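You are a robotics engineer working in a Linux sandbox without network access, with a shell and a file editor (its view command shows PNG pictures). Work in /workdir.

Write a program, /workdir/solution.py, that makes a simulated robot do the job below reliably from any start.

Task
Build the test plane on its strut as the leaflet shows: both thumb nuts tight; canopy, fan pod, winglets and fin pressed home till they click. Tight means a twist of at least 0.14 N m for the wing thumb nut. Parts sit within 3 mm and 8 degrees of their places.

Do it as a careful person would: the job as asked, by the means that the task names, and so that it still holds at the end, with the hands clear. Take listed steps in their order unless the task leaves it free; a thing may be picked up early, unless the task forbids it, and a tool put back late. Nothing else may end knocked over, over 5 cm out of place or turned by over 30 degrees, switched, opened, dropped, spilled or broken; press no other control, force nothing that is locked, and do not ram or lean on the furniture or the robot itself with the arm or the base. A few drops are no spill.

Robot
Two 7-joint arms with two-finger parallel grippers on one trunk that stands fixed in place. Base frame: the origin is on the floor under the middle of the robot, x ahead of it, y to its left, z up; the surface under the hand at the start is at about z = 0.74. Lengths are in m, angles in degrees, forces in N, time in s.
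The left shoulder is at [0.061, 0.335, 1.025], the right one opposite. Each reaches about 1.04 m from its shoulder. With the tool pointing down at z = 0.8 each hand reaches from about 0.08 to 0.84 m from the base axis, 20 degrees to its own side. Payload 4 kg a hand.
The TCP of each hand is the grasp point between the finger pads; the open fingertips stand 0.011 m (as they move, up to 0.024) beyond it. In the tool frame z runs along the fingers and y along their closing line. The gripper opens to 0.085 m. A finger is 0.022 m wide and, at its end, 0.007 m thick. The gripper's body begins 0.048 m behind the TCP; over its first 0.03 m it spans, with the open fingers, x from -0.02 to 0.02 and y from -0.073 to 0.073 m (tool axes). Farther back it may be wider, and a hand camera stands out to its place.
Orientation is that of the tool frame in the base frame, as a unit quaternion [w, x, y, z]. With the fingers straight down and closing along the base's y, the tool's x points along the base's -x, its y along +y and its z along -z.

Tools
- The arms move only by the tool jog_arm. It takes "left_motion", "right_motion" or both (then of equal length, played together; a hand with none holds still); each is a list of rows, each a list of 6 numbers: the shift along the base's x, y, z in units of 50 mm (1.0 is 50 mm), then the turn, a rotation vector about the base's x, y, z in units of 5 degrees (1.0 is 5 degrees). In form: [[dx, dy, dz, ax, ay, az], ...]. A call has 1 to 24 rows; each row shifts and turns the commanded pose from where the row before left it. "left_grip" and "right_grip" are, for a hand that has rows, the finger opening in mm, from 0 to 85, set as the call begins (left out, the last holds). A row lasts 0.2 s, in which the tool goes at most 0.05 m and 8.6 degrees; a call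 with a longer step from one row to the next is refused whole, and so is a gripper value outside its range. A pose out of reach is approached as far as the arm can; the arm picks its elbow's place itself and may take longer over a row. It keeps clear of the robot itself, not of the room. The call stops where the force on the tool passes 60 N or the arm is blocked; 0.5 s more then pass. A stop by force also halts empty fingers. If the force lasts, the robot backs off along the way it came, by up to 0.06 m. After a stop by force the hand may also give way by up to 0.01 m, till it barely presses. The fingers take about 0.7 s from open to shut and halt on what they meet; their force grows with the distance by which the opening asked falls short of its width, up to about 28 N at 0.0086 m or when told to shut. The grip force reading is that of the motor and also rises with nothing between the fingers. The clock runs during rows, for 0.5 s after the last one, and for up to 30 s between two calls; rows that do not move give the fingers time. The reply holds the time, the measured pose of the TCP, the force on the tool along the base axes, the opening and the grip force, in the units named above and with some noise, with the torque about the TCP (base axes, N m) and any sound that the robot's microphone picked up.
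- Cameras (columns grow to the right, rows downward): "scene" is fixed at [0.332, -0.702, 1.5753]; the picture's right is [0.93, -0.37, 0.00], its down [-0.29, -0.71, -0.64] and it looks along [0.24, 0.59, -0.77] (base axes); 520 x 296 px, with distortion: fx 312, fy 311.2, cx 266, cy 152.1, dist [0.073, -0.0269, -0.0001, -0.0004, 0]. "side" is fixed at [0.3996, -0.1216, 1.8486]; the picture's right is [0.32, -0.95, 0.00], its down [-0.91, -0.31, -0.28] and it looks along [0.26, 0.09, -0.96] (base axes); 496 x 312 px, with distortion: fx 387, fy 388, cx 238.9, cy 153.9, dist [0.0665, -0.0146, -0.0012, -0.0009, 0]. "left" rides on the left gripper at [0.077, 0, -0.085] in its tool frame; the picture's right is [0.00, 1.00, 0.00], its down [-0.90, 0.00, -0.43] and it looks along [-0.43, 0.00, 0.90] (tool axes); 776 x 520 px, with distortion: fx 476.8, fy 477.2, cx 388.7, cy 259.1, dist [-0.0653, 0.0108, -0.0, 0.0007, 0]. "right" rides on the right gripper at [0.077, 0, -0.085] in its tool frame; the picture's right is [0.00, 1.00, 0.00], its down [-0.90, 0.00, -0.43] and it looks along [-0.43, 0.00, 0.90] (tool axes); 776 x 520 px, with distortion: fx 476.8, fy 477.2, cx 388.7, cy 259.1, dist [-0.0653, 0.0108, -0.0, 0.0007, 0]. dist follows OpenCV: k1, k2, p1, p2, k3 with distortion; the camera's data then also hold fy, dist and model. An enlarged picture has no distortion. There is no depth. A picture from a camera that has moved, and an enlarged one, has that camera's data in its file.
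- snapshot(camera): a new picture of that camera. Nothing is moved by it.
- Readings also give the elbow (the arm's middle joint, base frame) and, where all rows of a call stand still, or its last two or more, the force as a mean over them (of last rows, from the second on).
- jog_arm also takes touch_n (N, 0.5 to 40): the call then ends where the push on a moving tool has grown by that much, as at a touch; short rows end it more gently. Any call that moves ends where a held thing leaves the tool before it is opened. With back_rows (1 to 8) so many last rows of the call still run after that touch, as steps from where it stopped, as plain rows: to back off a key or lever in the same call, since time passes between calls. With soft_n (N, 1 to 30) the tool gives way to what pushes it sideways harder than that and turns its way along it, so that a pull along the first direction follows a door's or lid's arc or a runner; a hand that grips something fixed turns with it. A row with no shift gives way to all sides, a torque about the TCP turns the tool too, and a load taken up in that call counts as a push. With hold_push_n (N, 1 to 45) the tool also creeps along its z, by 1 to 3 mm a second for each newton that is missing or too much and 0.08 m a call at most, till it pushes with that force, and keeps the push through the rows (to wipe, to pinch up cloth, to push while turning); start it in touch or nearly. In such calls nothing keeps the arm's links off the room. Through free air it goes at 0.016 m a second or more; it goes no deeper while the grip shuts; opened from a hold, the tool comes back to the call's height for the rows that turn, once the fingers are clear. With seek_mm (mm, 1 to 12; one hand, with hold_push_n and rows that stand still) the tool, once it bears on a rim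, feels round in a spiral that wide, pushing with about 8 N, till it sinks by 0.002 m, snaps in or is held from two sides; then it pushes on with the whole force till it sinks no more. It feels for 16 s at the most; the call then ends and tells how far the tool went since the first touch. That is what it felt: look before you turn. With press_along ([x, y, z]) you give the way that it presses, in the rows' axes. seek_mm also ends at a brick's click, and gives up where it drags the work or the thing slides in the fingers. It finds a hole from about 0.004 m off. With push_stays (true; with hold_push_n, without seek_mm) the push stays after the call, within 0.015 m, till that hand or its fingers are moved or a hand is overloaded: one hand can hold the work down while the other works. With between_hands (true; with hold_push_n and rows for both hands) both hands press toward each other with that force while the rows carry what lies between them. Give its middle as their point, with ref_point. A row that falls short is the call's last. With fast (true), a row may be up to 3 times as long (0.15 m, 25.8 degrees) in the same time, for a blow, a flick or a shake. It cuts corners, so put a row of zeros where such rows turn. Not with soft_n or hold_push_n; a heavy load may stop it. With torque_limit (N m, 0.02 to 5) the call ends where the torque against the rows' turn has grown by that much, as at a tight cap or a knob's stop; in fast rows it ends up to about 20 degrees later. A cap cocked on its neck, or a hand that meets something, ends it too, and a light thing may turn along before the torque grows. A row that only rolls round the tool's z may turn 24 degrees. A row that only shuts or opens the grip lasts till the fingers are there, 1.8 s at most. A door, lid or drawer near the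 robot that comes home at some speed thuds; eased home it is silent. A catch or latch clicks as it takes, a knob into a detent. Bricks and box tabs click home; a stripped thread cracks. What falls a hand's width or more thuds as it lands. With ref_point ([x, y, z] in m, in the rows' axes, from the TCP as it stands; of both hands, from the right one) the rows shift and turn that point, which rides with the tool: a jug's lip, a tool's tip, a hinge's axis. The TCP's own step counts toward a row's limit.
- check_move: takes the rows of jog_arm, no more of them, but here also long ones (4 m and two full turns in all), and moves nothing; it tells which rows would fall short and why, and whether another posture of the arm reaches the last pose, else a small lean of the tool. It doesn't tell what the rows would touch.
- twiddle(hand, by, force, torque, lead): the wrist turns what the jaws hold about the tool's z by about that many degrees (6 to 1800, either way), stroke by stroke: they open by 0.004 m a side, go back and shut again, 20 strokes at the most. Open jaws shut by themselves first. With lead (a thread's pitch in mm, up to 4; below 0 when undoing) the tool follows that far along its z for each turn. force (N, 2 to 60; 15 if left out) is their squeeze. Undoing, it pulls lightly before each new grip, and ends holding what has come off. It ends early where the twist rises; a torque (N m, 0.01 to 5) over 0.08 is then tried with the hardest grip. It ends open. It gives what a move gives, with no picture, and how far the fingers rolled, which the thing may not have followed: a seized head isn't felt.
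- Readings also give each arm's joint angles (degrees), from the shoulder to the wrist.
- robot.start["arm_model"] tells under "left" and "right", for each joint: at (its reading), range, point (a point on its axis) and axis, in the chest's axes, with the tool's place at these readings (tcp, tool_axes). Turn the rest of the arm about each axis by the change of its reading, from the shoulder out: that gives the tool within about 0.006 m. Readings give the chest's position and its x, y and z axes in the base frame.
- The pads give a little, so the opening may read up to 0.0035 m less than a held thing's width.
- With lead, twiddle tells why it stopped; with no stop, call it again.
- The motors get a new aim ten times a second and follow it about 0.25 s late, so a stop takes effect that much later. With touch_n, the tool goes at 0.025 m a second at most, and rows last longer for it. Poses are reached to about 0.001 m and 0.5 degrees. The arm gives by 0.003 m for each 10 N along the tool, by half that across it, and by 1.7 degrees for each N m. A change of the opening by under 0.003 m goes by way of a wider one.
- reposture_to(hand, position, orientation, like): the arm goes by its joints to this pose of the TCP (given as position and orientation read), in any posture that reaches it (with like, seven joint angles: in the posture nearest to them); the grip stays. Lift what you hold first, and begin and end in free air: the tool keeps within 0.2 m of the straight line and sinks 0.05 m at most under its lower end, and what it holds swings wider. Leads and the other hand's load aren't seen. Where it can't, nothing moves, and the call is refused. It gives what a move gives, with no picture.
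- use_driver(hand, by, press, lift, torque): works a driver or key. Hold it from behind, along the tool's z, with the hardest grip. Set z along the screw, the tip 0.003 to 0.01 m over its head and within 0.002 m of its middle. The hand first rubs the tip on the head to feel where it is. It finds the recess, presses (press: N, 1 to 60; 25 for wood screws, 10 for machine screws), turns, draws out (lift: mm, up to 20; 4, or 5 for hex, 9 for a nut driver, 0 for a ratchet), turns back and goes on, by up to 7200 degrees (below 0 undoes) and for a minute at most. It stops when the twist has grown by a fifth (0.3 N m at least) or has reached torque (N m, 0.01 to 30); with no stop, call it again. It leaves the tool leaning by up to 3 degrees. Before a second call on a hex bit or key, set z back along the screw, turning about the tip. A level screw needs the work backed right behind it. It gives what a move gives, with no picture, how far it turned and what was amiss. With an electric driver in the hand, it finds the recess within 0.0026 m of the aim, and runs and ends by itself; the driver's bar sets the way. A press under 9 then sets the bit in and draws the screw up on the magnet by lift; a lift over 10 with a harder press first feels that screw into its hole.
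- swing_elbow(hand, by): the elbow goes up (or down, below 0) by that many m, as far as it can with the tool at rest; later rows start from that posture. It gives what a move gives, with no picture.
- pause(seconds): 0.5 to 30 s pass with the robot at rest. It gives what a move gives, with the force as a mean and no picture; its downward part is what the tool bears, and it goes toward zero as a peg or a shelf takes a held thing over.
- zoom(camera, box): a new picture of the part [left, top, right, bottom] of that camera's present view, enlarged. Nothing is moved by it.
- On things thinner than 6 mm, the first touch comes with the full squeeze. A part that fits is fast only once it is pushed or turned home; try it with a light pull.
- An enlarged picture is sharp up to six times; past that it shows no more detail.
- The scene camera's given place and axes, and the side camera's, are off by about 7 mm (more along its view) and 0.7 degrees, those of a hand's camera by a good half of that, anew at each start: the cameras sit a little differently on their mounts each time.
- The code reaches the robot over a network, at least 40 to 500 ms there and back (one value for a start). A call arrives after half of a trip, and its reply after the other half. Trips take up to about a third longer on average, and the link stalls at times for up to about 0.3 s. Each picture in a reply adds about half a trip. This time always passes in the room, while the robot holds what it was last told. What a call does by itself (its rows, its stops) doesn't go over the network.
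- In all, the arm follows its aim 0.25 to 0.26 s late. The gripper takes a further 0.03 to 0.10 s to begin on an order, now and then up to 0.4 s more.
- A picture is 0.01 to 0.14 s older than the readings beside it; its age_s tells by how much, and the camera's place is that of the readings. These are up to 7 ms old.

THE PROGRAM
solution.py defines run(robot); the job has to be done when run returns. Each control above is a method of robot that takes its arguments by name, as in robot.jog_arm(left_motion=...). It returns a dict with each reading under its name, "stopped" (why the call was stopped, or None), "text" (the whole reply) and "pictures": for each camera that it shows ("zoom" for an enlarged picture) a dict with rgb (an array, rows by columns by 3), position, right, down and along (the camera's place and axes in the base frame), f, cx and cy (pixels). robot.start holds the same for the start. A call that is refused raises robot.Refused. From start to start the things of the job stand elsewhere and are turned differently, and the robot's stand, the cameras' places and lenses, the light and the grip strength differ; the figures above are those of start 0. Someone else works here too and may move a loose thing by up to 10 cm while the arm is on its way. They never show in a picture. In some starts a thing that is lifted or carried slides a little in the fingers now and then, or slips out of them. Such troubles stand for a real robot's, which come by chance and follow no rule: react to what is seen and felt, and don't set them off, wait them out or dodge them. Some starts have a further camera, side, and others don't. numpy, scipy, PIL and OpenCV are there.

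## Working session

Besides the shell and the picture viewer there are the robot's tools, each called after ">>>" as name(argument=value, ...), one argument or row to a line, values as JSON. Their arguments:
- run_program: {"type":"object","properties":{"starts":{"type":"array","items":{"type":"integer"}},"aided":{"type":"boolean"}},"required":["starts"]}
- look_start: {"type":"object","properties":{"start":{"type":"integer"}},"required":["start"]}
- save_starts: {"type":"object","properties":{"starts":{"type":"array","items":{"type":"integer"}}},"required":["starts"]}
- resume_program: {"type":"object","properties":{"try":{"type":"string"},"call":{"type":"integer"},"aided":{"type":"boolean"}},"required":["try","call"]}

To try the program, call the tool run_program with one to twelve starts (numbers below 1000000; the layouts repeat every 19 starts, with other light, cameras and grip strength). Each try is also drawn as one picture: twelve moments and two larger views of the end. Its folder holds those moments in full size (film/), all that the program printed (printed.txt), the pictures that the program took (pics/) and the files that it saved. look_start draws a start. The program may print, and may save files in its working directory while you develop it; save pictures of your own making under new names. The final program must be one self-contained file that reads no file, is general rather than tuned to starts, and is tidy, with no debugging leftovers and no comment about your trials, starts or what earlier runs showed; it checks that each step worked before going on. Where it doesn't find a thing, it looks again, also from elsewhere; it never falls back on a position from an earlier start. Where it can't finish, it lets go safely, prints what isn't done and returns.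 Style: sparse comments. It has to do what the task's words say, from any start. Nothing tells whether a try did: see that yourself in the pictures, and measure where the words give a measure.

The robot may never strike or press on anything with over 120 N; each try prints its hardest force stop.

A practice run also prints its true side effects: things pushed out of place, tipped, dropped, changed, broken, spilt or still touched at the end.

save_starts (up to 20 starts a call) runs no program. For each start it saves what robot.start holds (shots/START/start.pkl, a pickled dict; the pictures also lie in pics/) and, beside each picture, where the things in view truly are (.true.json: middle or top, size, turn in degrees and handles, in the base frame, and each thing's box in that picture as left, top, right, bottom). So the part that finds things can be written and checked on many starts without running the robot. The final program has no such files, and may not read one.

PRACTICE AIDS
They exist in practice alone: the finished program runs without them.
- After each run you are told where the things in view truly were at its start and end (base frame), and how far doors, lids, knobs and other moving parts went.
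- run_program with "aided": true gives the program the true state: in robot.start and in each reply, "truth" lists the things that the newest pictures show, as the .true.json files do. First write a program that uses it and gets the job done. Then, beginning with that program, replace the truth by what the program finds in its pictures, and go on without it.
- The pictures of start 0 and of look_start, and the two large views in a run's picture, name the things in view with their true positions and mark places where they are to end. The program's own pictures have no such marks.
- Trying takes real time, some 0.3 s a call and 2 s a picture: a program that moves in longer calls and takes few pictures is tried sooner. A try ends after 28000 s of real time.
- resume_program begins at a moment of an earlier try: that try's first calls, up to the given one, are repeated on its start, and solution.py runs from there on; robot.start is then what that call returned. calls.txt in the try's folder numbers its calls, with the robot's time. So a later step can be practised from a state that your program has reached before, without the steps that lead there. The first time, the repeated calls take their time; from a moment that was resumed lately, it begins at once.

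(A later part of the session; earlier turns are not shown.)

View /workdir/pics/m.png

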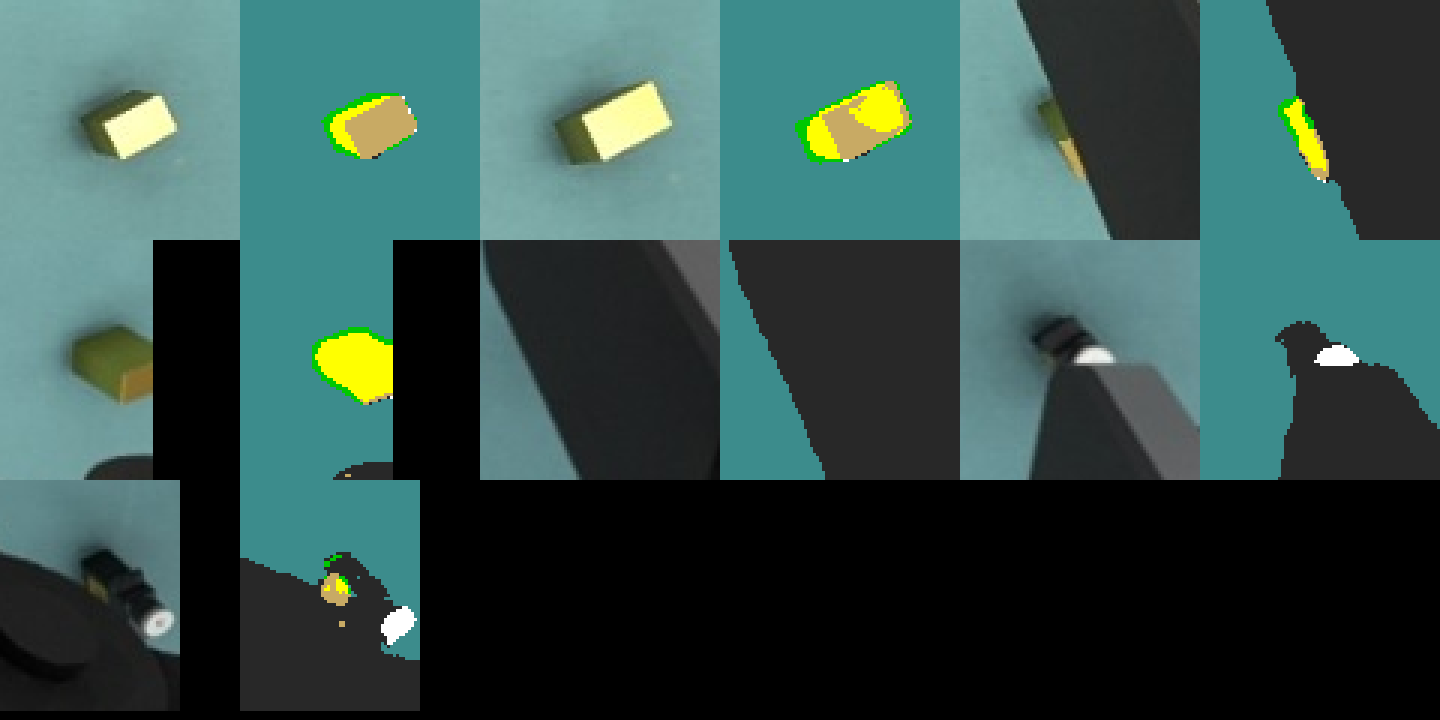

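```bash
cd /workdir && wc -l src/*.py && cat src/a_geometry.py src/b_shapes.py
```

```text
   247 src/a_geometry.py
   135 src/b_shapes.py
   247 src/c_vision.py
   227 src/d_hand.py
   381 src/e_scene.py
   420 src/f_plan.py
   513 src/g_build.py
  2170 total
"""Builds the test plane on its strut, step by step as the leaflet shows."""
import collections
import copy
import functools
import itertools

import cv2
import numpy as np
from scipy.spatial import ConvexHull
from scipy.spatial.transform import Rotation

MM, TABLE_Z = 0.001, 0.74
EX, EY, EZ = np.eye(3)
UPRIGHT = np.diag([1.0, -1.0, -1.0])


# ---------------------------------------------------------------- geometry

def cross(a, b):
    return np.array([a[1] * b[2] - a[2] * b[1], a[2] * b[0] - a[0] * b[2], a[0] * b[1] - a[1] * b[0]])


def turn(axis, degrees):
    return cv2.Rodrigues(np.radians(degrees) * np.asarray(axis, float))[0]


def rotvec(R):
    return Rotation.from_matrix(R).as_rotvec(degrees=True)


def norm(v):
    return np.sqrt(np.einsum("...i,...i", v, v))


def unit(v):
    return v / (norm(v)[..., None] + 1e-12)


def angle(a, b):
    return np.degrees(np.arctan2(norm(cross(a, b)), a @ b))


def swing(a, b):
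    """The least turn that takes direction a to b."""
    axis = cross(a, b)
    return turn(unit(axis if norm(axis) > 1e-9 else cross(a, EY + 0.01)), angle(a, b))


def heading(v):
    return np.degrees(np.arctan2(v[1], v[0]))


def within(points, low, high):
    inside = (points > low) & (points < high)
    return inside[:, 0] & inside[:, 1] & inside[:, 2]


def pose(p=(0, 0, 0), R=None):
    T = np.eye(4)
    T[:3, 3] = p
    if R is not None:
        T[:3, :3] = R
    return T


def inv(T):
    return pose(-T[:3, :3].T @ T[:3, 3], T[:3, :3].T)


def apply(T, points):
    return np.asarray(points) @ T[:3, :3].T + T[:3, 3]


def shifted(T, shift):
    return pose(shift) @ T


def turned(T, R, centre):
    return pose(centre, R) @ shifted(T, -centre)


def apart(A, B):
    """Distance and angle between two poses."""
    return norm(A[:3, 3] - B[:3, 3]), norm(rotvec(A[:3, :3] @ B[:3, :3].T))


class Solid:
    """The convex hull of points given in mm."""

    def __init__(self, points, colour="dark", edges=True):
        points = np.asarray(points, float) * MM
        self.hull = ConvexHull(points)
        self.corners = points[self.hull.vertices]
        self.planes = self.hull.equations[np.unique(self.hull.equations.round(5), axis=0, return_index=True)[1]]
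        self.colour, self.has_edges = colour, edges

    def edges(self):
        hull = self.hull
        for i, (face, others) in enumerate(zip(hull.simplices, hull.neighbors)):
            for k, j in enumerate(others):
                n1, n2 = hull.equations[i, :3], hull.equations[j, :3]
                if i < j and n1 @ n2 < 0.99999:
                    a, b = hull.points[np.delete(face, k)]
                    yield a, b, n1, n2, n1 @ n2 < 0.6

    def skin(self, gap):
        points = []
        for face in self.hull.points[self.hull.simplices]:
            sides = norm(face - np.roll(face, 1, 0))
            a, b, c = np.roll(face, 2 - sides.argmin(), 0)
            u, v = np.meshgrid(*(np.linspace(0, 1, int(1.5 * side / gap) + 2) for side in (sides.max(), sides.min())))
            points.append(a + np.outer(u, b - a) + np.outer(u * v, c - b))
        return np.vstack(points)


def box(x, y, z, colour="dark", edges=True):
    spans = [(-s, s) if np.isscalar(s) else s for s in (x, y, z)]
    return Solid(list(itertools.product(*spans)), colour, edges)


def ring(x, y, z, r, n=20):
    a = np.linspace(0, 2 * np.pi, n, endpoint=False)
    return np.c_[x + r * np.cos(a), y + r * np.sin(a), np.full(n, z)]


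def rod(x, y, rings, colour="dark", edges=True, n=20):
    return Solid(np.vstack([ring(x, y, z, r, n) for z, r in rings]), colour, edges)


def oblong(x, y, z, half_x, half_y, corner=0.0):
    if not corner:
        return np.array([[x + i * half_x, y + j * half_y, z] for i, j in ((1, 1), (-1, 1), (-1, -1), (1, -1))])
    points = []
    for k, centre in enumerate(oblong(x, y, z, half_x - corner, half_y - corner)):
        a = np.radians(90 * k + np.arange(0, 91, 30))
        points.append(centre + corner * np.c_[np.cos(a), np.sin(a), 0 * a])
    return np.vstack(points)


class Shape:
    """Convex solids, and marks: closed outlines that face along a normal."""

    def __init__(self, solids, marks=(), gap=1.5):
        self.solids = solids
        lines = [e for s in solids if s.has_edges for e in s.edges()]
        for outline, normal in marks:
            outline = np.asarray(outline) * MM
            lines += [(a, b, normal, normal, True) for a, b in zip(outline, np.roll(outline, 1, 0))]
        rows = []
        for a, b, n1, n2, sharp in lines:
            n = max(1, int(norm(b - a) / (gap * MM)))
            at = a + np.outer((np.arange(n) + 0.5) / n, b - a)
            rows.append(np.c_[at, np.tile(np.r_[unit(b - a), n1, n2, sharp], (n, 1))])
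        rows = np.vstack(rows) if rows else np.zeros((0, 13))
        self.at, self.along, self.n1, self.n2 = (rows[:, i:i + 3] for i in (0, 3, 6, 9))
        self.sharp = rows[:, 12] > 0
        self.corners = np.vstack([s.corners for s in solids])
        self.middle = (self.corners.min(0) + self.corners.max(0)) / 2
        self.radius = norm(self.corners - self.middle).max()
        self.colour = max(solids, key=lambda solid: solid.hull.volume).colour
        self.centres = np.array([(s.corners.min(0) + s.corners.max(0)) / 2 for s in solids])
        self.radii = np.array([norm(s.corners - c).max() for s, c in zip(solids, self.centres)])

    def skin(self):
        gap = 3 * MM
        points = np.vstack([self.corners] + [s.skin(gap) for s in self.solids])
        return points[np.unique(np.floor(points / gap) @ [1, 1e3, 1e6], return_index=True)[1]]

    def sample(self):
        return np.vstack([self.corners, self.skin[::len(self.skin) // 1500 + 1]])

    def size(self):
        """The mean area of its outline."""
        return ConvexHull(self.corners).area / 4

    def pieces(self):
        return [Shape([solid]) for solid in self.solids]

    def planes(self):
        return Solid(self.corners / MM).planes

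    def distance(self, points):
        """How near the points come to its convex hull."""
        near = points[norm(points - self.middle) < self.radius + 0.01]
        return np.min((near @ self.planes[:, :3].T + self.planes[:, 3]).max(1), initial=0.01)

    def stances(self):
        """The directions that may point up when it lies at rest."""
        planes = self.planes
        mass = np.average([s.corners.mean(0) for s in self.solids], 0, [s.hull.volume for s in self.solids])
        depths = planes @ np.r_[mass, 1]
        steady = ((mass - planes[:, :3] * depths[:, None]) @ planes[:, :3].T + planes[:, 3]).max(1) < 0.05 * MM
        found = [EZ]
        for up in -planes[steady, :3][np.argsort(-depths[steady])]:
            if all(angle(up, other) > 14 for other in found):
                found.append(up)
        return found

    def resting(self, up, yaw, point):
        """The pose in which it lies on the table with its middle over the point."""
        R = turn(EZ, yaw) @ swing(up, EZ)
        return pose(np.r_[(point - R @ self.middle)[:2], TABLE_Z - (self.corners @ up).min()], R)

    def landed(self, T, up):
        """The pose after it has settled on the table from T, with `up` upwards."""
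        T = turned(T, swing(T[:3, :3] @ up, EZ), apply(T, self.middle))
        return shifted(T, EZ * (TABLE_Z - apply(T, self.corners)[:, 2].min()))

    def hides(self, points, eye, grow=-0.3 * MM):
        """Which of the points are hidden from the eye (all in the shape's own frame)."""
        hidden = np.zeros(len(points), bool)
        way = eye - points
        to = self.centres[:, None] - points
        nearest = np.clip((to * way).sum(2) / (way ** 2).sum(1), 0, 1)
        passing = norm(nearest[..., None] * way - to) < self.radii[:, None] + abs(grow)
        for i in np.flatnonzero(passing.any(1)):
            solid, near = self.solids[i], np.flatnonzero(passing[i] & ~hidden)
            height = points[near] @ solid.planes[:, :3].T + solid.planes[:, 3] - grow
            rate = way[near] @ solid.planes[:, :3].T
            t = -height / np.where(np.abs(rate) < 1e-12, 1e-12, rate)
            enter = np.where(rate < 0, t, 0).max(1)
            leave = np.where(rate >= 0, t, 1).min(1)
            hidden[near] |= np.maximum(enter, 0) < leave
        return hidden

    def seen_edges(self, eye):
        way = unit(eye - self.at)
        f1, f2 = (self.n1 * way).sum(1), (self.n2 * way).sum(1)
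        keep = np.flatnonzero((f1 * f2 < 0) | (self.sharp & (f1 > 0.05) & (f2 > 0.05)))
        return keep[~self.hides(self.at[keep], eye)]


def joined(things, origin):
    """Several shapes at their poses as one, in the frame `origin`."""
    things = [(shape, inv(origin) @ T) for shape, T in things]
    whole = Shape([Solid(apply(T, s.corners) / MM, s.colour, False) for shape, T in things for s in shape.solids])
    whole.at = np.vstack([apply(T, shape.at) for shape, T in things])
    whole.along, whole.n1, whole.n2 = (np.vstack([getattr(shape, name) @ T[:3, :3].T for shape, T in things])
                                       for name in ("along", "n1", "n2"))
    whole.sharp = np.concatenate([shape.sharp for shape, _ in things])
    return whole


# ------------------------------------------------- the kit, in mm, x forward

def blade(outline, half, colour, edges=True):
    return Solid([(x, s * half, z) for x, z in outline for s in (1, -1)], colour, edges)


def tube(x0, x1, z, r, colour, edges=True):
    return Solid([(x, a, z + b) for a, b, _ in ring(0, 0, 0, r, 24) for x in (x0, x1)], colour, edges)


def brick(half_x, half_y, height, corner, colour):
    return Shape([Solid(np.vstack([oblong(0, 0, z, half_x, half_y, corner) for z in (0, height)]), colour)])


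def fuselage_shape():
    def rib(x, half, top, depth):
        return [(x, s * half * w, top - depth * d) for s in (1, -1) for w, d in ((0.8, 0), (1, 0.3), (1, 0.7), (0.6, 1))]

    body = (rib(-128, 9.5, 0, 15) + rib(-90, 17, 0, 26) + rib(-35, 24, 0, 36) + rib(138, 24, 0, 36)
            + rib(154, 20.5, -2, 31) + rib(166, 12, -6, 22))
    solids = [Solid(body, "white", False), Solid(rib(166, 12, -6, 22) + rib(177, 2, -15, 4), "orange", False),
              tube(-161, -128, -7, 5, "dark", False), box((-200.6, -160.9), 21.9, (-13.5, 0), "dark"),
              box((46.2, 139.9), 15.9, (0, 5.3), "wood"), box(60.2, 34.5, (-80, -74), "white", False),
              box(20, 7, (-74, -30), "white", False)]
    for s in (1, -1):
        solids += [box(24, sorted((s * 20.9, s * 48.1)), (-6, 0.01), "white"),
                   rod(STUD_X, s * STUD_Y, [(0, 2), (21, 2)], "white", False, 8),
                   rod(TAIL_X, s * 16, [(0, 2), (4, 2), (8, 0.8)], "white", False, 8)]
    holes = [(-56.35, 0, 0, 12, 6.1), (-92.4, 0, 0, 12, 6.1), (-117.5, 0, 0, 3, 3), (58.8, 0, 5.3, 7.35, 12.3),
             (93.05, 0, 5.3, 22.5, 11.8), (127.35, 0, 5.3, 7.3, 11.3), (TAIL_X, 0, 0, 10, 2.2)]
    return Shape(solids, [(oblong(*h), EZ) for h in holes], 2)


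def wing_shape():
    def rib(y, front, back, thick):
        foil = (0, .3), (.03, 0), (1, 0), (1, .08), (.7, .6), (.45, .93), (.3, 1), (.15, .88), (.05, .62)
        return [(front + (back - front) * u, y, thick * v) for u, v in foil]

    root, band, tip = (25.1, -33.2, 7.9), (19.4, -28.6, 7.5), (17.3, -26.9, 7.3)
    solids = [Solid(rib(50, *root) + rib(-50, *root) + rib(112, *band) + rib(-112, *band), "white"),
              Solid(np.r_[oblong(-2.2, 0, 22.6, 20, 9, 3), oblong(-2.2, 0, 2, 21, 9.5, 3)], "white")]
    marks = [(oblong(-2.1, 0, 22.6, 10, 2.8), EZ)]
    for s in (1, -1):
        solids += [Solid(rib(s * 112, *band) + rib(s * 135.2, *tip), "orange"),
                   box((-25.9, 16), sorted((s * 135.2, s * 147.2)), (0, 10.7), "orange")]
        marks += [(oblong(-4.1, s * 141.2, 10.7, 8.9, 2.6), EZ), (ring(0, s * STUD_Y, 9.2, 8.7), EZ),
                  (ring(0, s * STUD_Y, 9.2, 3, 12), EZ)]
    return Shape(solids, marks, 2)


def tailplane_shape():
    outline = (20.2, 22.1), (6.1, 62.3), (-18.1, 62.3), (-20.2, 22.1)
    plate = Solid([(x, s * y, z) for x, y in outline for s in (1, -1) for z in (0, 4.5)], "orange")
    return Shape([plate], [(oblong(0, 0, 4.5, 9.3, 2.2), EZ)] + [(ring(0, y, 4.5, 2.3, 12), EZ) for y in (16, -16)])


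def canopy_shape():
    front = (0, 50.4, 18.8), (8, 50.4, 18.8), (15.5, 47.4, 18.4), (20.4, 40.6, 16.3), (23, 30, 7)
    rear = (0, 50.4, 18.8), (16, 49.5, 18.8), (20.4, 44.7, 16.3), (23, 37, 7)
    levels = [oblong(s * x / 2, 0, z, x / 2, y, 5.4) for s, end in ((1, front), (-1, rear)) for z, x, y in end]
    return Shape([Solid(np.vstack(levels), "navy")], [(oblong(0, 0, 0, 47.9, 16.4), -EZ)])


def servo_shape():
    ears = [box(x, 5.9, (15, 17.1), "dark") for x in ((-16, -11.4), (11.4, 16))]
    labels = [box(8, y, (4, 11), "yellow", False) for y in ((-5.9, -5.8), (5.8, 5.9))]
    return Shape(ears + labels + [box(11.4, 5.9, (0, 22.4), "dark"), rod(5.5, 0, [(22.4, 5.7), (28, 5.7)], "dark"),
                         rod(5.5, 0, [(28, 5.7), (29.5, 5.7)], "white")], gap=1)


def rack_shape():
    return Shape([box(24, (-152, 72), (0, 17), "dark")], [(oblong(0, 50.3, 17, 10, 3.5), EZ)], 2)


STUD_X, STUD_Y, TAIL_X = 3.8, 38.0, -180.75
DECK_HEIGHT, THREAD_PITCH = 80 * MM, 0.8 * MM
FUSELAGE, RACK = fuselage_shape(), rack_shape()
SHAPES = {
    "nose weight": brick(7, 11, 22, 0.3, "yellow"),
    "battery": brick(22, 11.5, 29.5, 1.5, "yellow"),
    "receiver": brick(7, 12, 29.6, 1.2, "green"),
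    "servo": servo_shape(),
    "canopy": canopy_shape(),
    "tailplane": tailplane_shape(),
    "wing": wing_shape(),
    "thumb nut": Shape([rod(0, 0, [(3.5, 9.85), (11.6, 9.85)], "red", n=24), rod(0, 0, [(0, 6.2), (3.5, 6.2)], "red")],
                       [(ring(0, 0, 11.6, 2.9, 12), EZ)]),
    "winglet": Shape([blade([(-16, 6.3), (16, 6.3), (-7.8, 38.1), (-21.1, 38.1)], 2, "red"),
                      box(8, 2, (0, 6.3), "red")], gap=1),
    "fan pod": Shape([tube(-20, 14, 31, 15, "dark"), tube(14, 21.1, 31, 15.4, "orange"),
                      box(13.7, 4.5, (10.4, 17), "dark"), box(9, 2.4, (0, 10.4), "dark")]),
    "aerial": Shape([rod(0, 0, [(9.6, 4.9), (24.5, 4.9), (29.3, 3.3)], "dark"),
                     rod(0, 0, [(29.3, 3.3), (54, 2.9), (56, 1.8)], "dark"),
                     rod(0, 0, [(0, 2.4), (9.6, 2.4)], "yellow")], gap=1),
    "fin": Shape([blade([(-20, 12.4), (20, 12.4), (-6, 68.5), (-24, 68.5)], 2, "navy"),
                  box(9, 2, (0, 12.4), "navy")], gap=1),
}
# Only these marks tell the top of a brick from its bottom.
LABELS = {"battery": Shape([box(1, 1, 1, edges=False)], [(ring(x, 0, 29.5, 1.55, 12), EZ) for x in (17.2, -17.2)]),
          "receiver": Shape([box(1, 1, 1, edges=False)], [(oblong(0, 0, 29.6, 2.5, 1.3), EZ)], 0.5)}


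# ---------------------------------------------------------------- the hand

CAMERA_IN_TOOL = pose([0.0768, 0, -0.0843], turn(EY, -25.42) @ turn(EZ, 90))


def tip_beyond(opening):
    """How far the fingertips stand beyond the TCP (mm) at this opening (mm)."""
    return np.sqrt(57.15 ** 2 - (opening / 2 - 6) ** 2) - 32.4


@functools.cache
def gripper(opening, whole=True):
    """The fingers in the tool frame, with or without the wrist and camera behind them."""
    w, tip = opening / 2, tip_beyond(opening)
    elbow = 68 + w * 0.12, -62 - w * 0.55

    def link(half, *outline):
        return [Solid([(x, s * y, z) for y, z in outline for x in (half, -half)], edges=False) for s in (1, -1)]

    pad = [(x * a, u, tip - h) for a, h in ((7, 0), (9.8, 1.2), (11, 4), (11, 37.5)) for x in (1, -1) for u in (0, 6.7)]
    solids = [Solid([(x, s * (w + u), z) for x, u, z in pad], edges=False) for s in (1, -1)]
    solids += link(13, (w + 6, tip - 6), (w + 12, tip - 6), (w + 14, tip - 12), (w + 14, tip - 40), (w + 6, tip - 40))
    solids += link(18, (w, tip - 38), (w + 14, tip - 38), (w + 32, tip - 45), (w + 33, tip - 56), elbow,
                   (elbow[0] - 6, elbow[1] - 10), (30, -100), (5, -85), (w - 1, tip - 50))
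    if whole:
        camera = [(x, y, z) for x, z in ((63, -95), (89, -81), (100, -104), (73, -116), (38, -126), (38, -114))
                  for y in (21, -21)]
        solids += [box(19.5, 32, (-100, -49), edges=False), rod(0, 0, [(-98, 39), (-310, 44)], edges=False, n=12),
                   Solid(camera, edges=False), box((-57, 82), 47, (-168, -140), edges=False),
                   box((-56, -35), 20, (-120, -78), edges=False)]
    return Shape(solids)
```

```bash
cd /workdir && cat src/c_vision.py
```

```text
# ------------------------------------------------------------------ vision

# Log ratios red/green and green/blue against the mat, with their spreads.
COLOURS = {"mat": (0, 0, 0.07, 0.06), "white": (0.33, 0.02, 0.06, 0.05), "dark": (0.3, -0.03, 0.07, 0.06),
           "wood": (0.4, 0.21, 0.05, 0.06), "navy": (0.12, -0.3, 0.14, 0.08), "green": (-0.33, 0.32, 0.17, 0.09),
           "red": (1.35, 0.09, 0.3, 0.09), "orange": (0.98, 0.62, 0.14, 0.16), "yellow": (0.45, 0.85, 0.13, 0.24)}
CODE = {name: i for i, name in enumerate(COLOURS)}
ALIKE = np.eye(len(COLOURS))
ALIKE[CODE["navy"], CODE["dark"]] = ALIKE[CODE["white"], CODE["dark"]] = ALIKE[CODE["wood"], CODE["white"]] = 0.4
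KIN = [{"dark", "navy"}, {"red", "orange"}, {"orange", "yellow"}, {"green"}, {"white", "wood"}]
BLANK = 255


class View:
    """A picture with its camera; `mount` is the correction to the camera's stated pose."""

    def __init__(self, picture, mount, blockers=()):
        axes = np.array([picture["right"], picture["down"], picture["along"]]).T
        self.stated = pose(picture["position"], Rotation.from_matrix(axes).as_matrix())
        self.f = np.array([picture["f"], picture.get("fy", picture["f"])])
        self.c = np.array([picture["cx"], picture["cy"]])
        self.dist = np.array(picture.get("dist", np.zeros(5)), float)
        self.rgb = picture["rgb"]
        self.size = np.array(self.rgb.shape[1::-1])
        self.mount, self.blockers = mount, list(blockers)
        self.nudge = np.zeros(3)
        self._tones = {}

    @property
    def T(self):
        return shifted(self.stated @ self.mount, self.nudge)

    def coarse(self, point, pixel):
        """The view scaled down so that a pixel spans that length at the point."""
        n = max(1, int(pixel * self.f[0] / norm(point - self.T[:3, 3])))
        view = copy.copy(self)
        view.colours = self.colours[::n, ::n]
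        view.f, view.c, view.size = self.f / n, self.c / n, np.array(view.colours.shape[::-1])
        return view

    def project(self, points):
        q = apply(inv(self.T), points)
        n = q[..., :2] / np.maximum(q[..., 2:], 1e-3)
        x, y = np.clip(n[..., 0], -2, 2), np.clip(n[..., 1], -2, 2)
        k1, k2, p1, p2 = self.dist[:4]
        r2 = x * x + y * y
        k = 1 + k1 * np.minimum(r2, 1.5) + k2 * np.minimum(r2, 1.5) ** 2
        return np.stack([x * k + 2 * p1 * x * y + p2 * (r2 + 2 * x * x),
                         y * k + 2 * p2 * x * y + p1 * (r2 + 2 * y * y)], -1) * self.f + self.c

    def on_level(self, pixels, z):
        K = np.array([[self.f[0], 0, self.c[0]], [0, self.f[1], self.c[1]], [0, 0, 1]])
        n = cv2.undistortPoints(np.array(pixels, float).reshape(-1, 1, 2), K, self.dist)[:, 0]
        T = self.T
        rays = np.c_[n, np.ones(len(n))] @ T[:3, :3].T
        return T[:3, 3] + rays * ((z - T[2, 3]) / np.minimum(rays[:, 2], -1e-3))[:, None]

    def inside(self, pixels, border=2):
        return np.all((pixels >= border) & (pixels < self.size - 1 - border), axis=-1)

    def hidden(self, points, others=()):
        hidden = ~self.inside(self.project(points))
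        for shape, T in self.blockers + list(others):
            back = inv(T)
            hidden |= shape.hides(apply(back, points), apply(back, self.T[:3, 3]), 0.3 * MM)
        return hidden

    def tones(self, blur):
        """Log brightness and two colour contrasts, which shadows change little."""
        if blur not in self._tones:
            logs = np.log(cv2.GaussianBlur(self.rgb.astype(np.float32), (0, 0), blur) + 40)
            mix = np.array([[0.33, 0.33, 0.33], [1.0, -1.0, 0], [0.5, 0.5, -1.0]], np.float32)
            self._tones[blur] = logs @ mix.T
        return self._tones[blur]

    def colours(self):
        logs = np.log(cv2.GaussianBlur(self.rgb.astype(np.float32), (0, 0), 0.6) + 8)
        teal = (logs[..., 1] - logs[..., 0] > 0.15) & (np.abs(logs[..., 1] - logs[..., 2]) < 0.22)
        logs -= np.median(logs[teal], axis=0) if teal.mean() > 0.02 else np.log([85, 120, 118])
        a, b = logs[..., 0] - logs[..., 1], logs[..., 1] - logs[..., 2]
        codes = np.argmin([((a - a0) / sa) ** 2 + ((b - b0) / sb) ** 2 + 2 * np.log(sa * sb)
                           for a0, b0, sa, sb in COLOURS.values()], axis=0).astype(np.uint8)
        light = logs.mean(2)
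        plain = (codes == CODE["white"]) | (codes == CODE["dark"]) | ((codes == CODE["mat"]) & (light < -1.15))
        codes[plain] = np.where(light > 0, CODE["white"], CODE["dark"])[plain]
        return codes

    def paint(self, shape, T, canvas, origin=0):
        """Draws the shape's solids in their colour codes, the nearer over the farther."""
        eye = apply(inv(T), self.T[:3, 3])
        pixels = (8 * (self.project(apply(T, shape.corners)) - origin)).astype(np.int32)
        pieces = zip(shape.solids, np.split(pixels, np.cumsum([len(s.corners) for s in shape.solids])))
        for solid, corners in sorted(pieces, key=lambda piece: -norm(piece[0].corners.mean(0) - eye)):
            cv2.fillConvexPoly(canvas, cv2.convexHull(corners), CODE[solid.colour], shift=3)
        return canvas

    def uncovered(self, others):
        """The pixels that are hidden neither by the fingers nor by the other things."""
        canvas = np.full(self.size[::-1], BLANK, np.uint8)
        for shape, T in self.blockers:
            self.paint(shape, T, canvas)
        canvas = cv2.erode(canvas, np.ones((7, 7)))
        for shape, T in others:
            if apply(inv(self.T), T[:3, 3])[2] > 0:
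                self.paint(shape, T, canvas)
        return cv2.erode(canvas, np.ones((5, 5))) == BLANK

    def patch(self, shape, T, free):
        """The shape drawn, the picture's colours and the free pixels, cut out with a border; and the cut's corner."""
        pixels = self.project(apply(T, shape.corners))
        border = int(6 * MM * self.f[0] / norm(T[:3, 3] - self.T[:3, 3])) + 1
        x0, y0 = low = np.clip(pixels.min(0) - border, 0, self.size).astype(int)
        x1, y1 = np.clip(pixels.max(0) + border + 1, 0, self.size).astype(int)
        drawn = np.full((y1 - y0, x1 - x0), BLANK, np.uint8)
        if drawn.size:
            self.paint(shape, T, drawn, low)
        return drawn, self.colours[y0:y1, x0:x1], free[y0:y1, x0:x1], low, border


def likeness(sights, shape, T, on_mat=True):
    """How well the colours in (view, free pixels) pairs agree with the shape, 0 to 1, and the area seen of it."""
    odd = np.full(len(COLOURS), 0.5 * on_mat)
    odd[[CODE[s.colour] for s in shape.solids]], odd[CODE["mat"]] = on_mat, 0
    right, area, spilt = np.zeros(len(COLOURS)), np.zeros(len(COLOURS)), 0
    for view, free in sights:
        drawn, colours, free, _, border = view.patch(shape, T, free)
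        inner = (drawn != BLANK) & free
        if inner.any():
            around = cv2.blur((drawn != BLANK).astype(np.float32), (2 * border - 1,) * 2) > 0.001
            pixel = (norm(T[:3, 3] - view.T[:3, 3]) / view.f[0]) ** 2
            right += np.bincount(drawn[inner], ALIKE[drawn[inner], colours[inner]], len(COLOURS)) * pixel
            area += np.bincount(drawn[inner], None, len(COLOURS)) * pixel
            spilt += odd[colours[around & free & ~inner]].sum() * pixel
    worst = np.min((right + 15 * MM ** 2) / (0.4 * area + 15 * MM ** 2), initial=1) if on_mat else 1
    return worst * right.sum() / (area.sum() + spilt + 20 * MM ** 2), area.sum()


def blobs(view, free, colours, height, on_mat=True):
    """Connected patches of the colours: their areas, and their middles on the level of `height`."""
    mask = (np.isin(view.colours, [CODE[c] for c in colours]) & free).astype(np.uint8)
    mask = cv2.morphologyEx(cv2.morphologyEx(mask, cv2.MORPH_CLOSE, np.ones((3, 3))), cv2.MORPH_OPEN, np.ones((3, 3)))
    count, labels, stats, middles = cv2.connectedComponentsWithStats(mask)
    rim = cv2.dilate(labels.astype(np.float32), np.ones((9, 9))).astype(int) * (free & (labels == 0))
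    green = np.bincount(rim[view.colours == CODE["mat"]], None, count) / (np.bincount(rim.ravel(), None, count) + 1)
    points = view.on_level(middles.clip(0, view.size), height)
    areas = stats[:, cv2.CC_STAT_AREA] * (norm(points - view.T[:3, 3]) / view.f[0]) ** 2
    return [(areas[i], points[i]) for i in range(1, count) if green[i] > 0.45 or not on_mat]


def onto_blob(view, free, shape, T, colours, point):
    """Slides the shape over the table until what is visible of its colours has its middle at the point."""
    for _ in range(3):
        drawn, _, clear, origin, _ = view.patch(shape, T, free)
        rows, columns = np.nonzero(np.isin(drawn, [CODE[c] for c in colours]) & clear)
        if not len(rows):
            break
        shift = point - view.on_level(origin + [columns.mean(), rows.mean()], point[2])[0]
        T = shifted(T, shift)
        if norm(shift) < 3 * MM:
            break
    return T


def find_edges(view, shape, T, reach, others=()):
    """For the shape's visible edge points: the picture's edge nearest to each, across the edge."""
    eye = view.T[:3, 3]
    seen = shape.seen_edges(apply(inv(T), eye))
    seen = seen[~view.hidden(apply(T, shape.at[seen]), others)]
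    at, along = apply(T, shape.at[seen]), shape.along[seen] @ T[:3, :3].T
    pixels = view.project(at)
    tangent = view.project(at + 0.1 * MM * along) - pixels
    scale = view.f[0] / norm(apply(T, shape.middle) - eye)
    keep = norm(tangent) > 0.025 * MM * scale
    seen, at, pixels, tangent = seen[keep], at[keep], pixels[keep], unit(tangent[keep])
    if len(at) < 3:
        return None
    normal = tangent[:, ::-1] * [1, -1]
    span = max(reach * scale, 2.0)
    blur = 0.7 if span < 8 else 1.2 if span < 20 else 2.4
    step = max(0.5, span / 16)
    offsets = np.arange(-int(span / step) - 2, int(span / step) + 3) * step
    profile = 0
    for slide in (-1.5, 0, 1.5):
        grid = ((pixels + slide * blur * tangent)[:, None] + offsets[:, None] * normal[:, None]).astype(np.float32)
        profile = profile + cv2.remap(view.tones(blur), grid[..., 0], grid[..., 1], cv2.INTER_LINEAR,
                                      borderMode=cv2.BORDER_REPLICATE) / 3
    slope = norm(profile[:, 2:] - profile[:, :-2]) / (2 * step) * blur
    before, middle, after = slope[:, :-2], slope[:, 1:-1], slope[:, 2:]
    offsets = offsets[2:-2]
    merit = np.where((middle >= before) & (middle > after), np.sqrt(middle), 0) * np.exp(-0.7 * (offsets / span) ** 2)
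    best = np.arange(len(at)), merit.argmax(1)
    bend = before[best] - 2 * middle[best] + after[best]
    offset = offsets[best[1]] + step * np.clip(0.5 * (before[best] - after[best]) / np.minimum(bend, -1e-9), -1, 1)
    strength = np.where(merit[best] > 0, np.clip((middle[best] - 0.006) / 0.03, 0, 1), 0)
    return dict(seen=seen, at=at, pixels=pixels, normal=normal, offset=offset, strength=strength, scale=scale)


class Fit:
    def __init__(self, T, score, count, spread):
        self.T, self.score, self.count, self.spread = T, score, count, spread


def fit_edges(views, shape, T, slack, reaches, others=(), mount_slack=None, nudge=0.0):
    """Moves the shape onto the edges in the views. `slack` holds, column by column, the shifts and turns
    (m, rad) that may be expected. With `mount_slack`, the camera's mount is fitted as well."""
    slack = np.diag(slack) if np.ndim(slack) == 1 else slack
    k = slack.shape[1]
    total = np.zeros(k + 6 + 3 * len(views))
    for reach in reaches:
        found = [find_edges(v, shape, T, reach * MM, others) for v in views]
        centre = apply(T, shape.middle)
        rows = []
        for i, (view, e) in enumerate(zip(views, found)):
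            if e is None:
                continue
            C = view.T
            J = np.stack([((view.project(e["at"] + 1e-4 * a) - e["pixels"]) * e["normal"]).sum(1) for a in np.eye(3)], 1)
            J /= 1e-4 * e["scale"]
            A = np.zeros((len(J), len(total)))
            A[:, :k] = np.c_[J, np.cross(e["at"] - centre, J)] @ slack
            if mount_slack is not None:
                A[:, k:k + 6] = -np.c_[J @ C[:3, :3], np.cross(e["at"] - C[:3, 3], J) @ C[:3, :3]] * mount_slack
            A[:, k + 6 + 3 * i:k + 9 + 3 * i] = -J * nudge
            rows.append(np.c_[A, e["offset"] / e["scale"], e["strength"]])
        if not rows:
            return Fit(T, 0.0, 0, np.inf)
        rows = np.vstack(rows)
        A, r, strength = rows[:, :-2], rows[:, -2], rows[:, -1]
        step = np.zeros(len(total))
        for width in np.array([0.8, 0.5, 0.35, 0.3, 0.3]) * reach * MM:
            w = strength / (1 + ((r - A @ step) / width) ** 2) ** 2 / max(2 * width, 0.6 * MM) ** 2
            H = A.T @ (A * w[:, None]) + np.eye(len(total))
            step = np.linalg.solve(H, A.T @ (w * r) - total)
        total += step
        move = slack @ step[:k]
        T = shifted(turned(T, turn(move[3:], np.degrees(1)), centre), move[:3])
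        if mount_slack is not None:
            move = step[k:k + 6] * mount_slack
            views[0].mount[:] = views[0].mount @ pose(move[:3], turn(move[3:], np.degrees(1)))
        for i, view in enumerate(views):
            view.nudge = view.nudge + nudge * step[k + 6 + 3 * i:k + 9 + 3 * i]
    score = np.mean(np.minimum(1, 2 * strength) * np.exp(-0.5 * ((r - A @ step) / (0.4 * MM)) ** 2))
    spread = np.sqrt(np.diag(slack @ np.linalg.inv(H)[:k, :k] @ slack.T))
    return Fit(T, score, len(r), spread)
```

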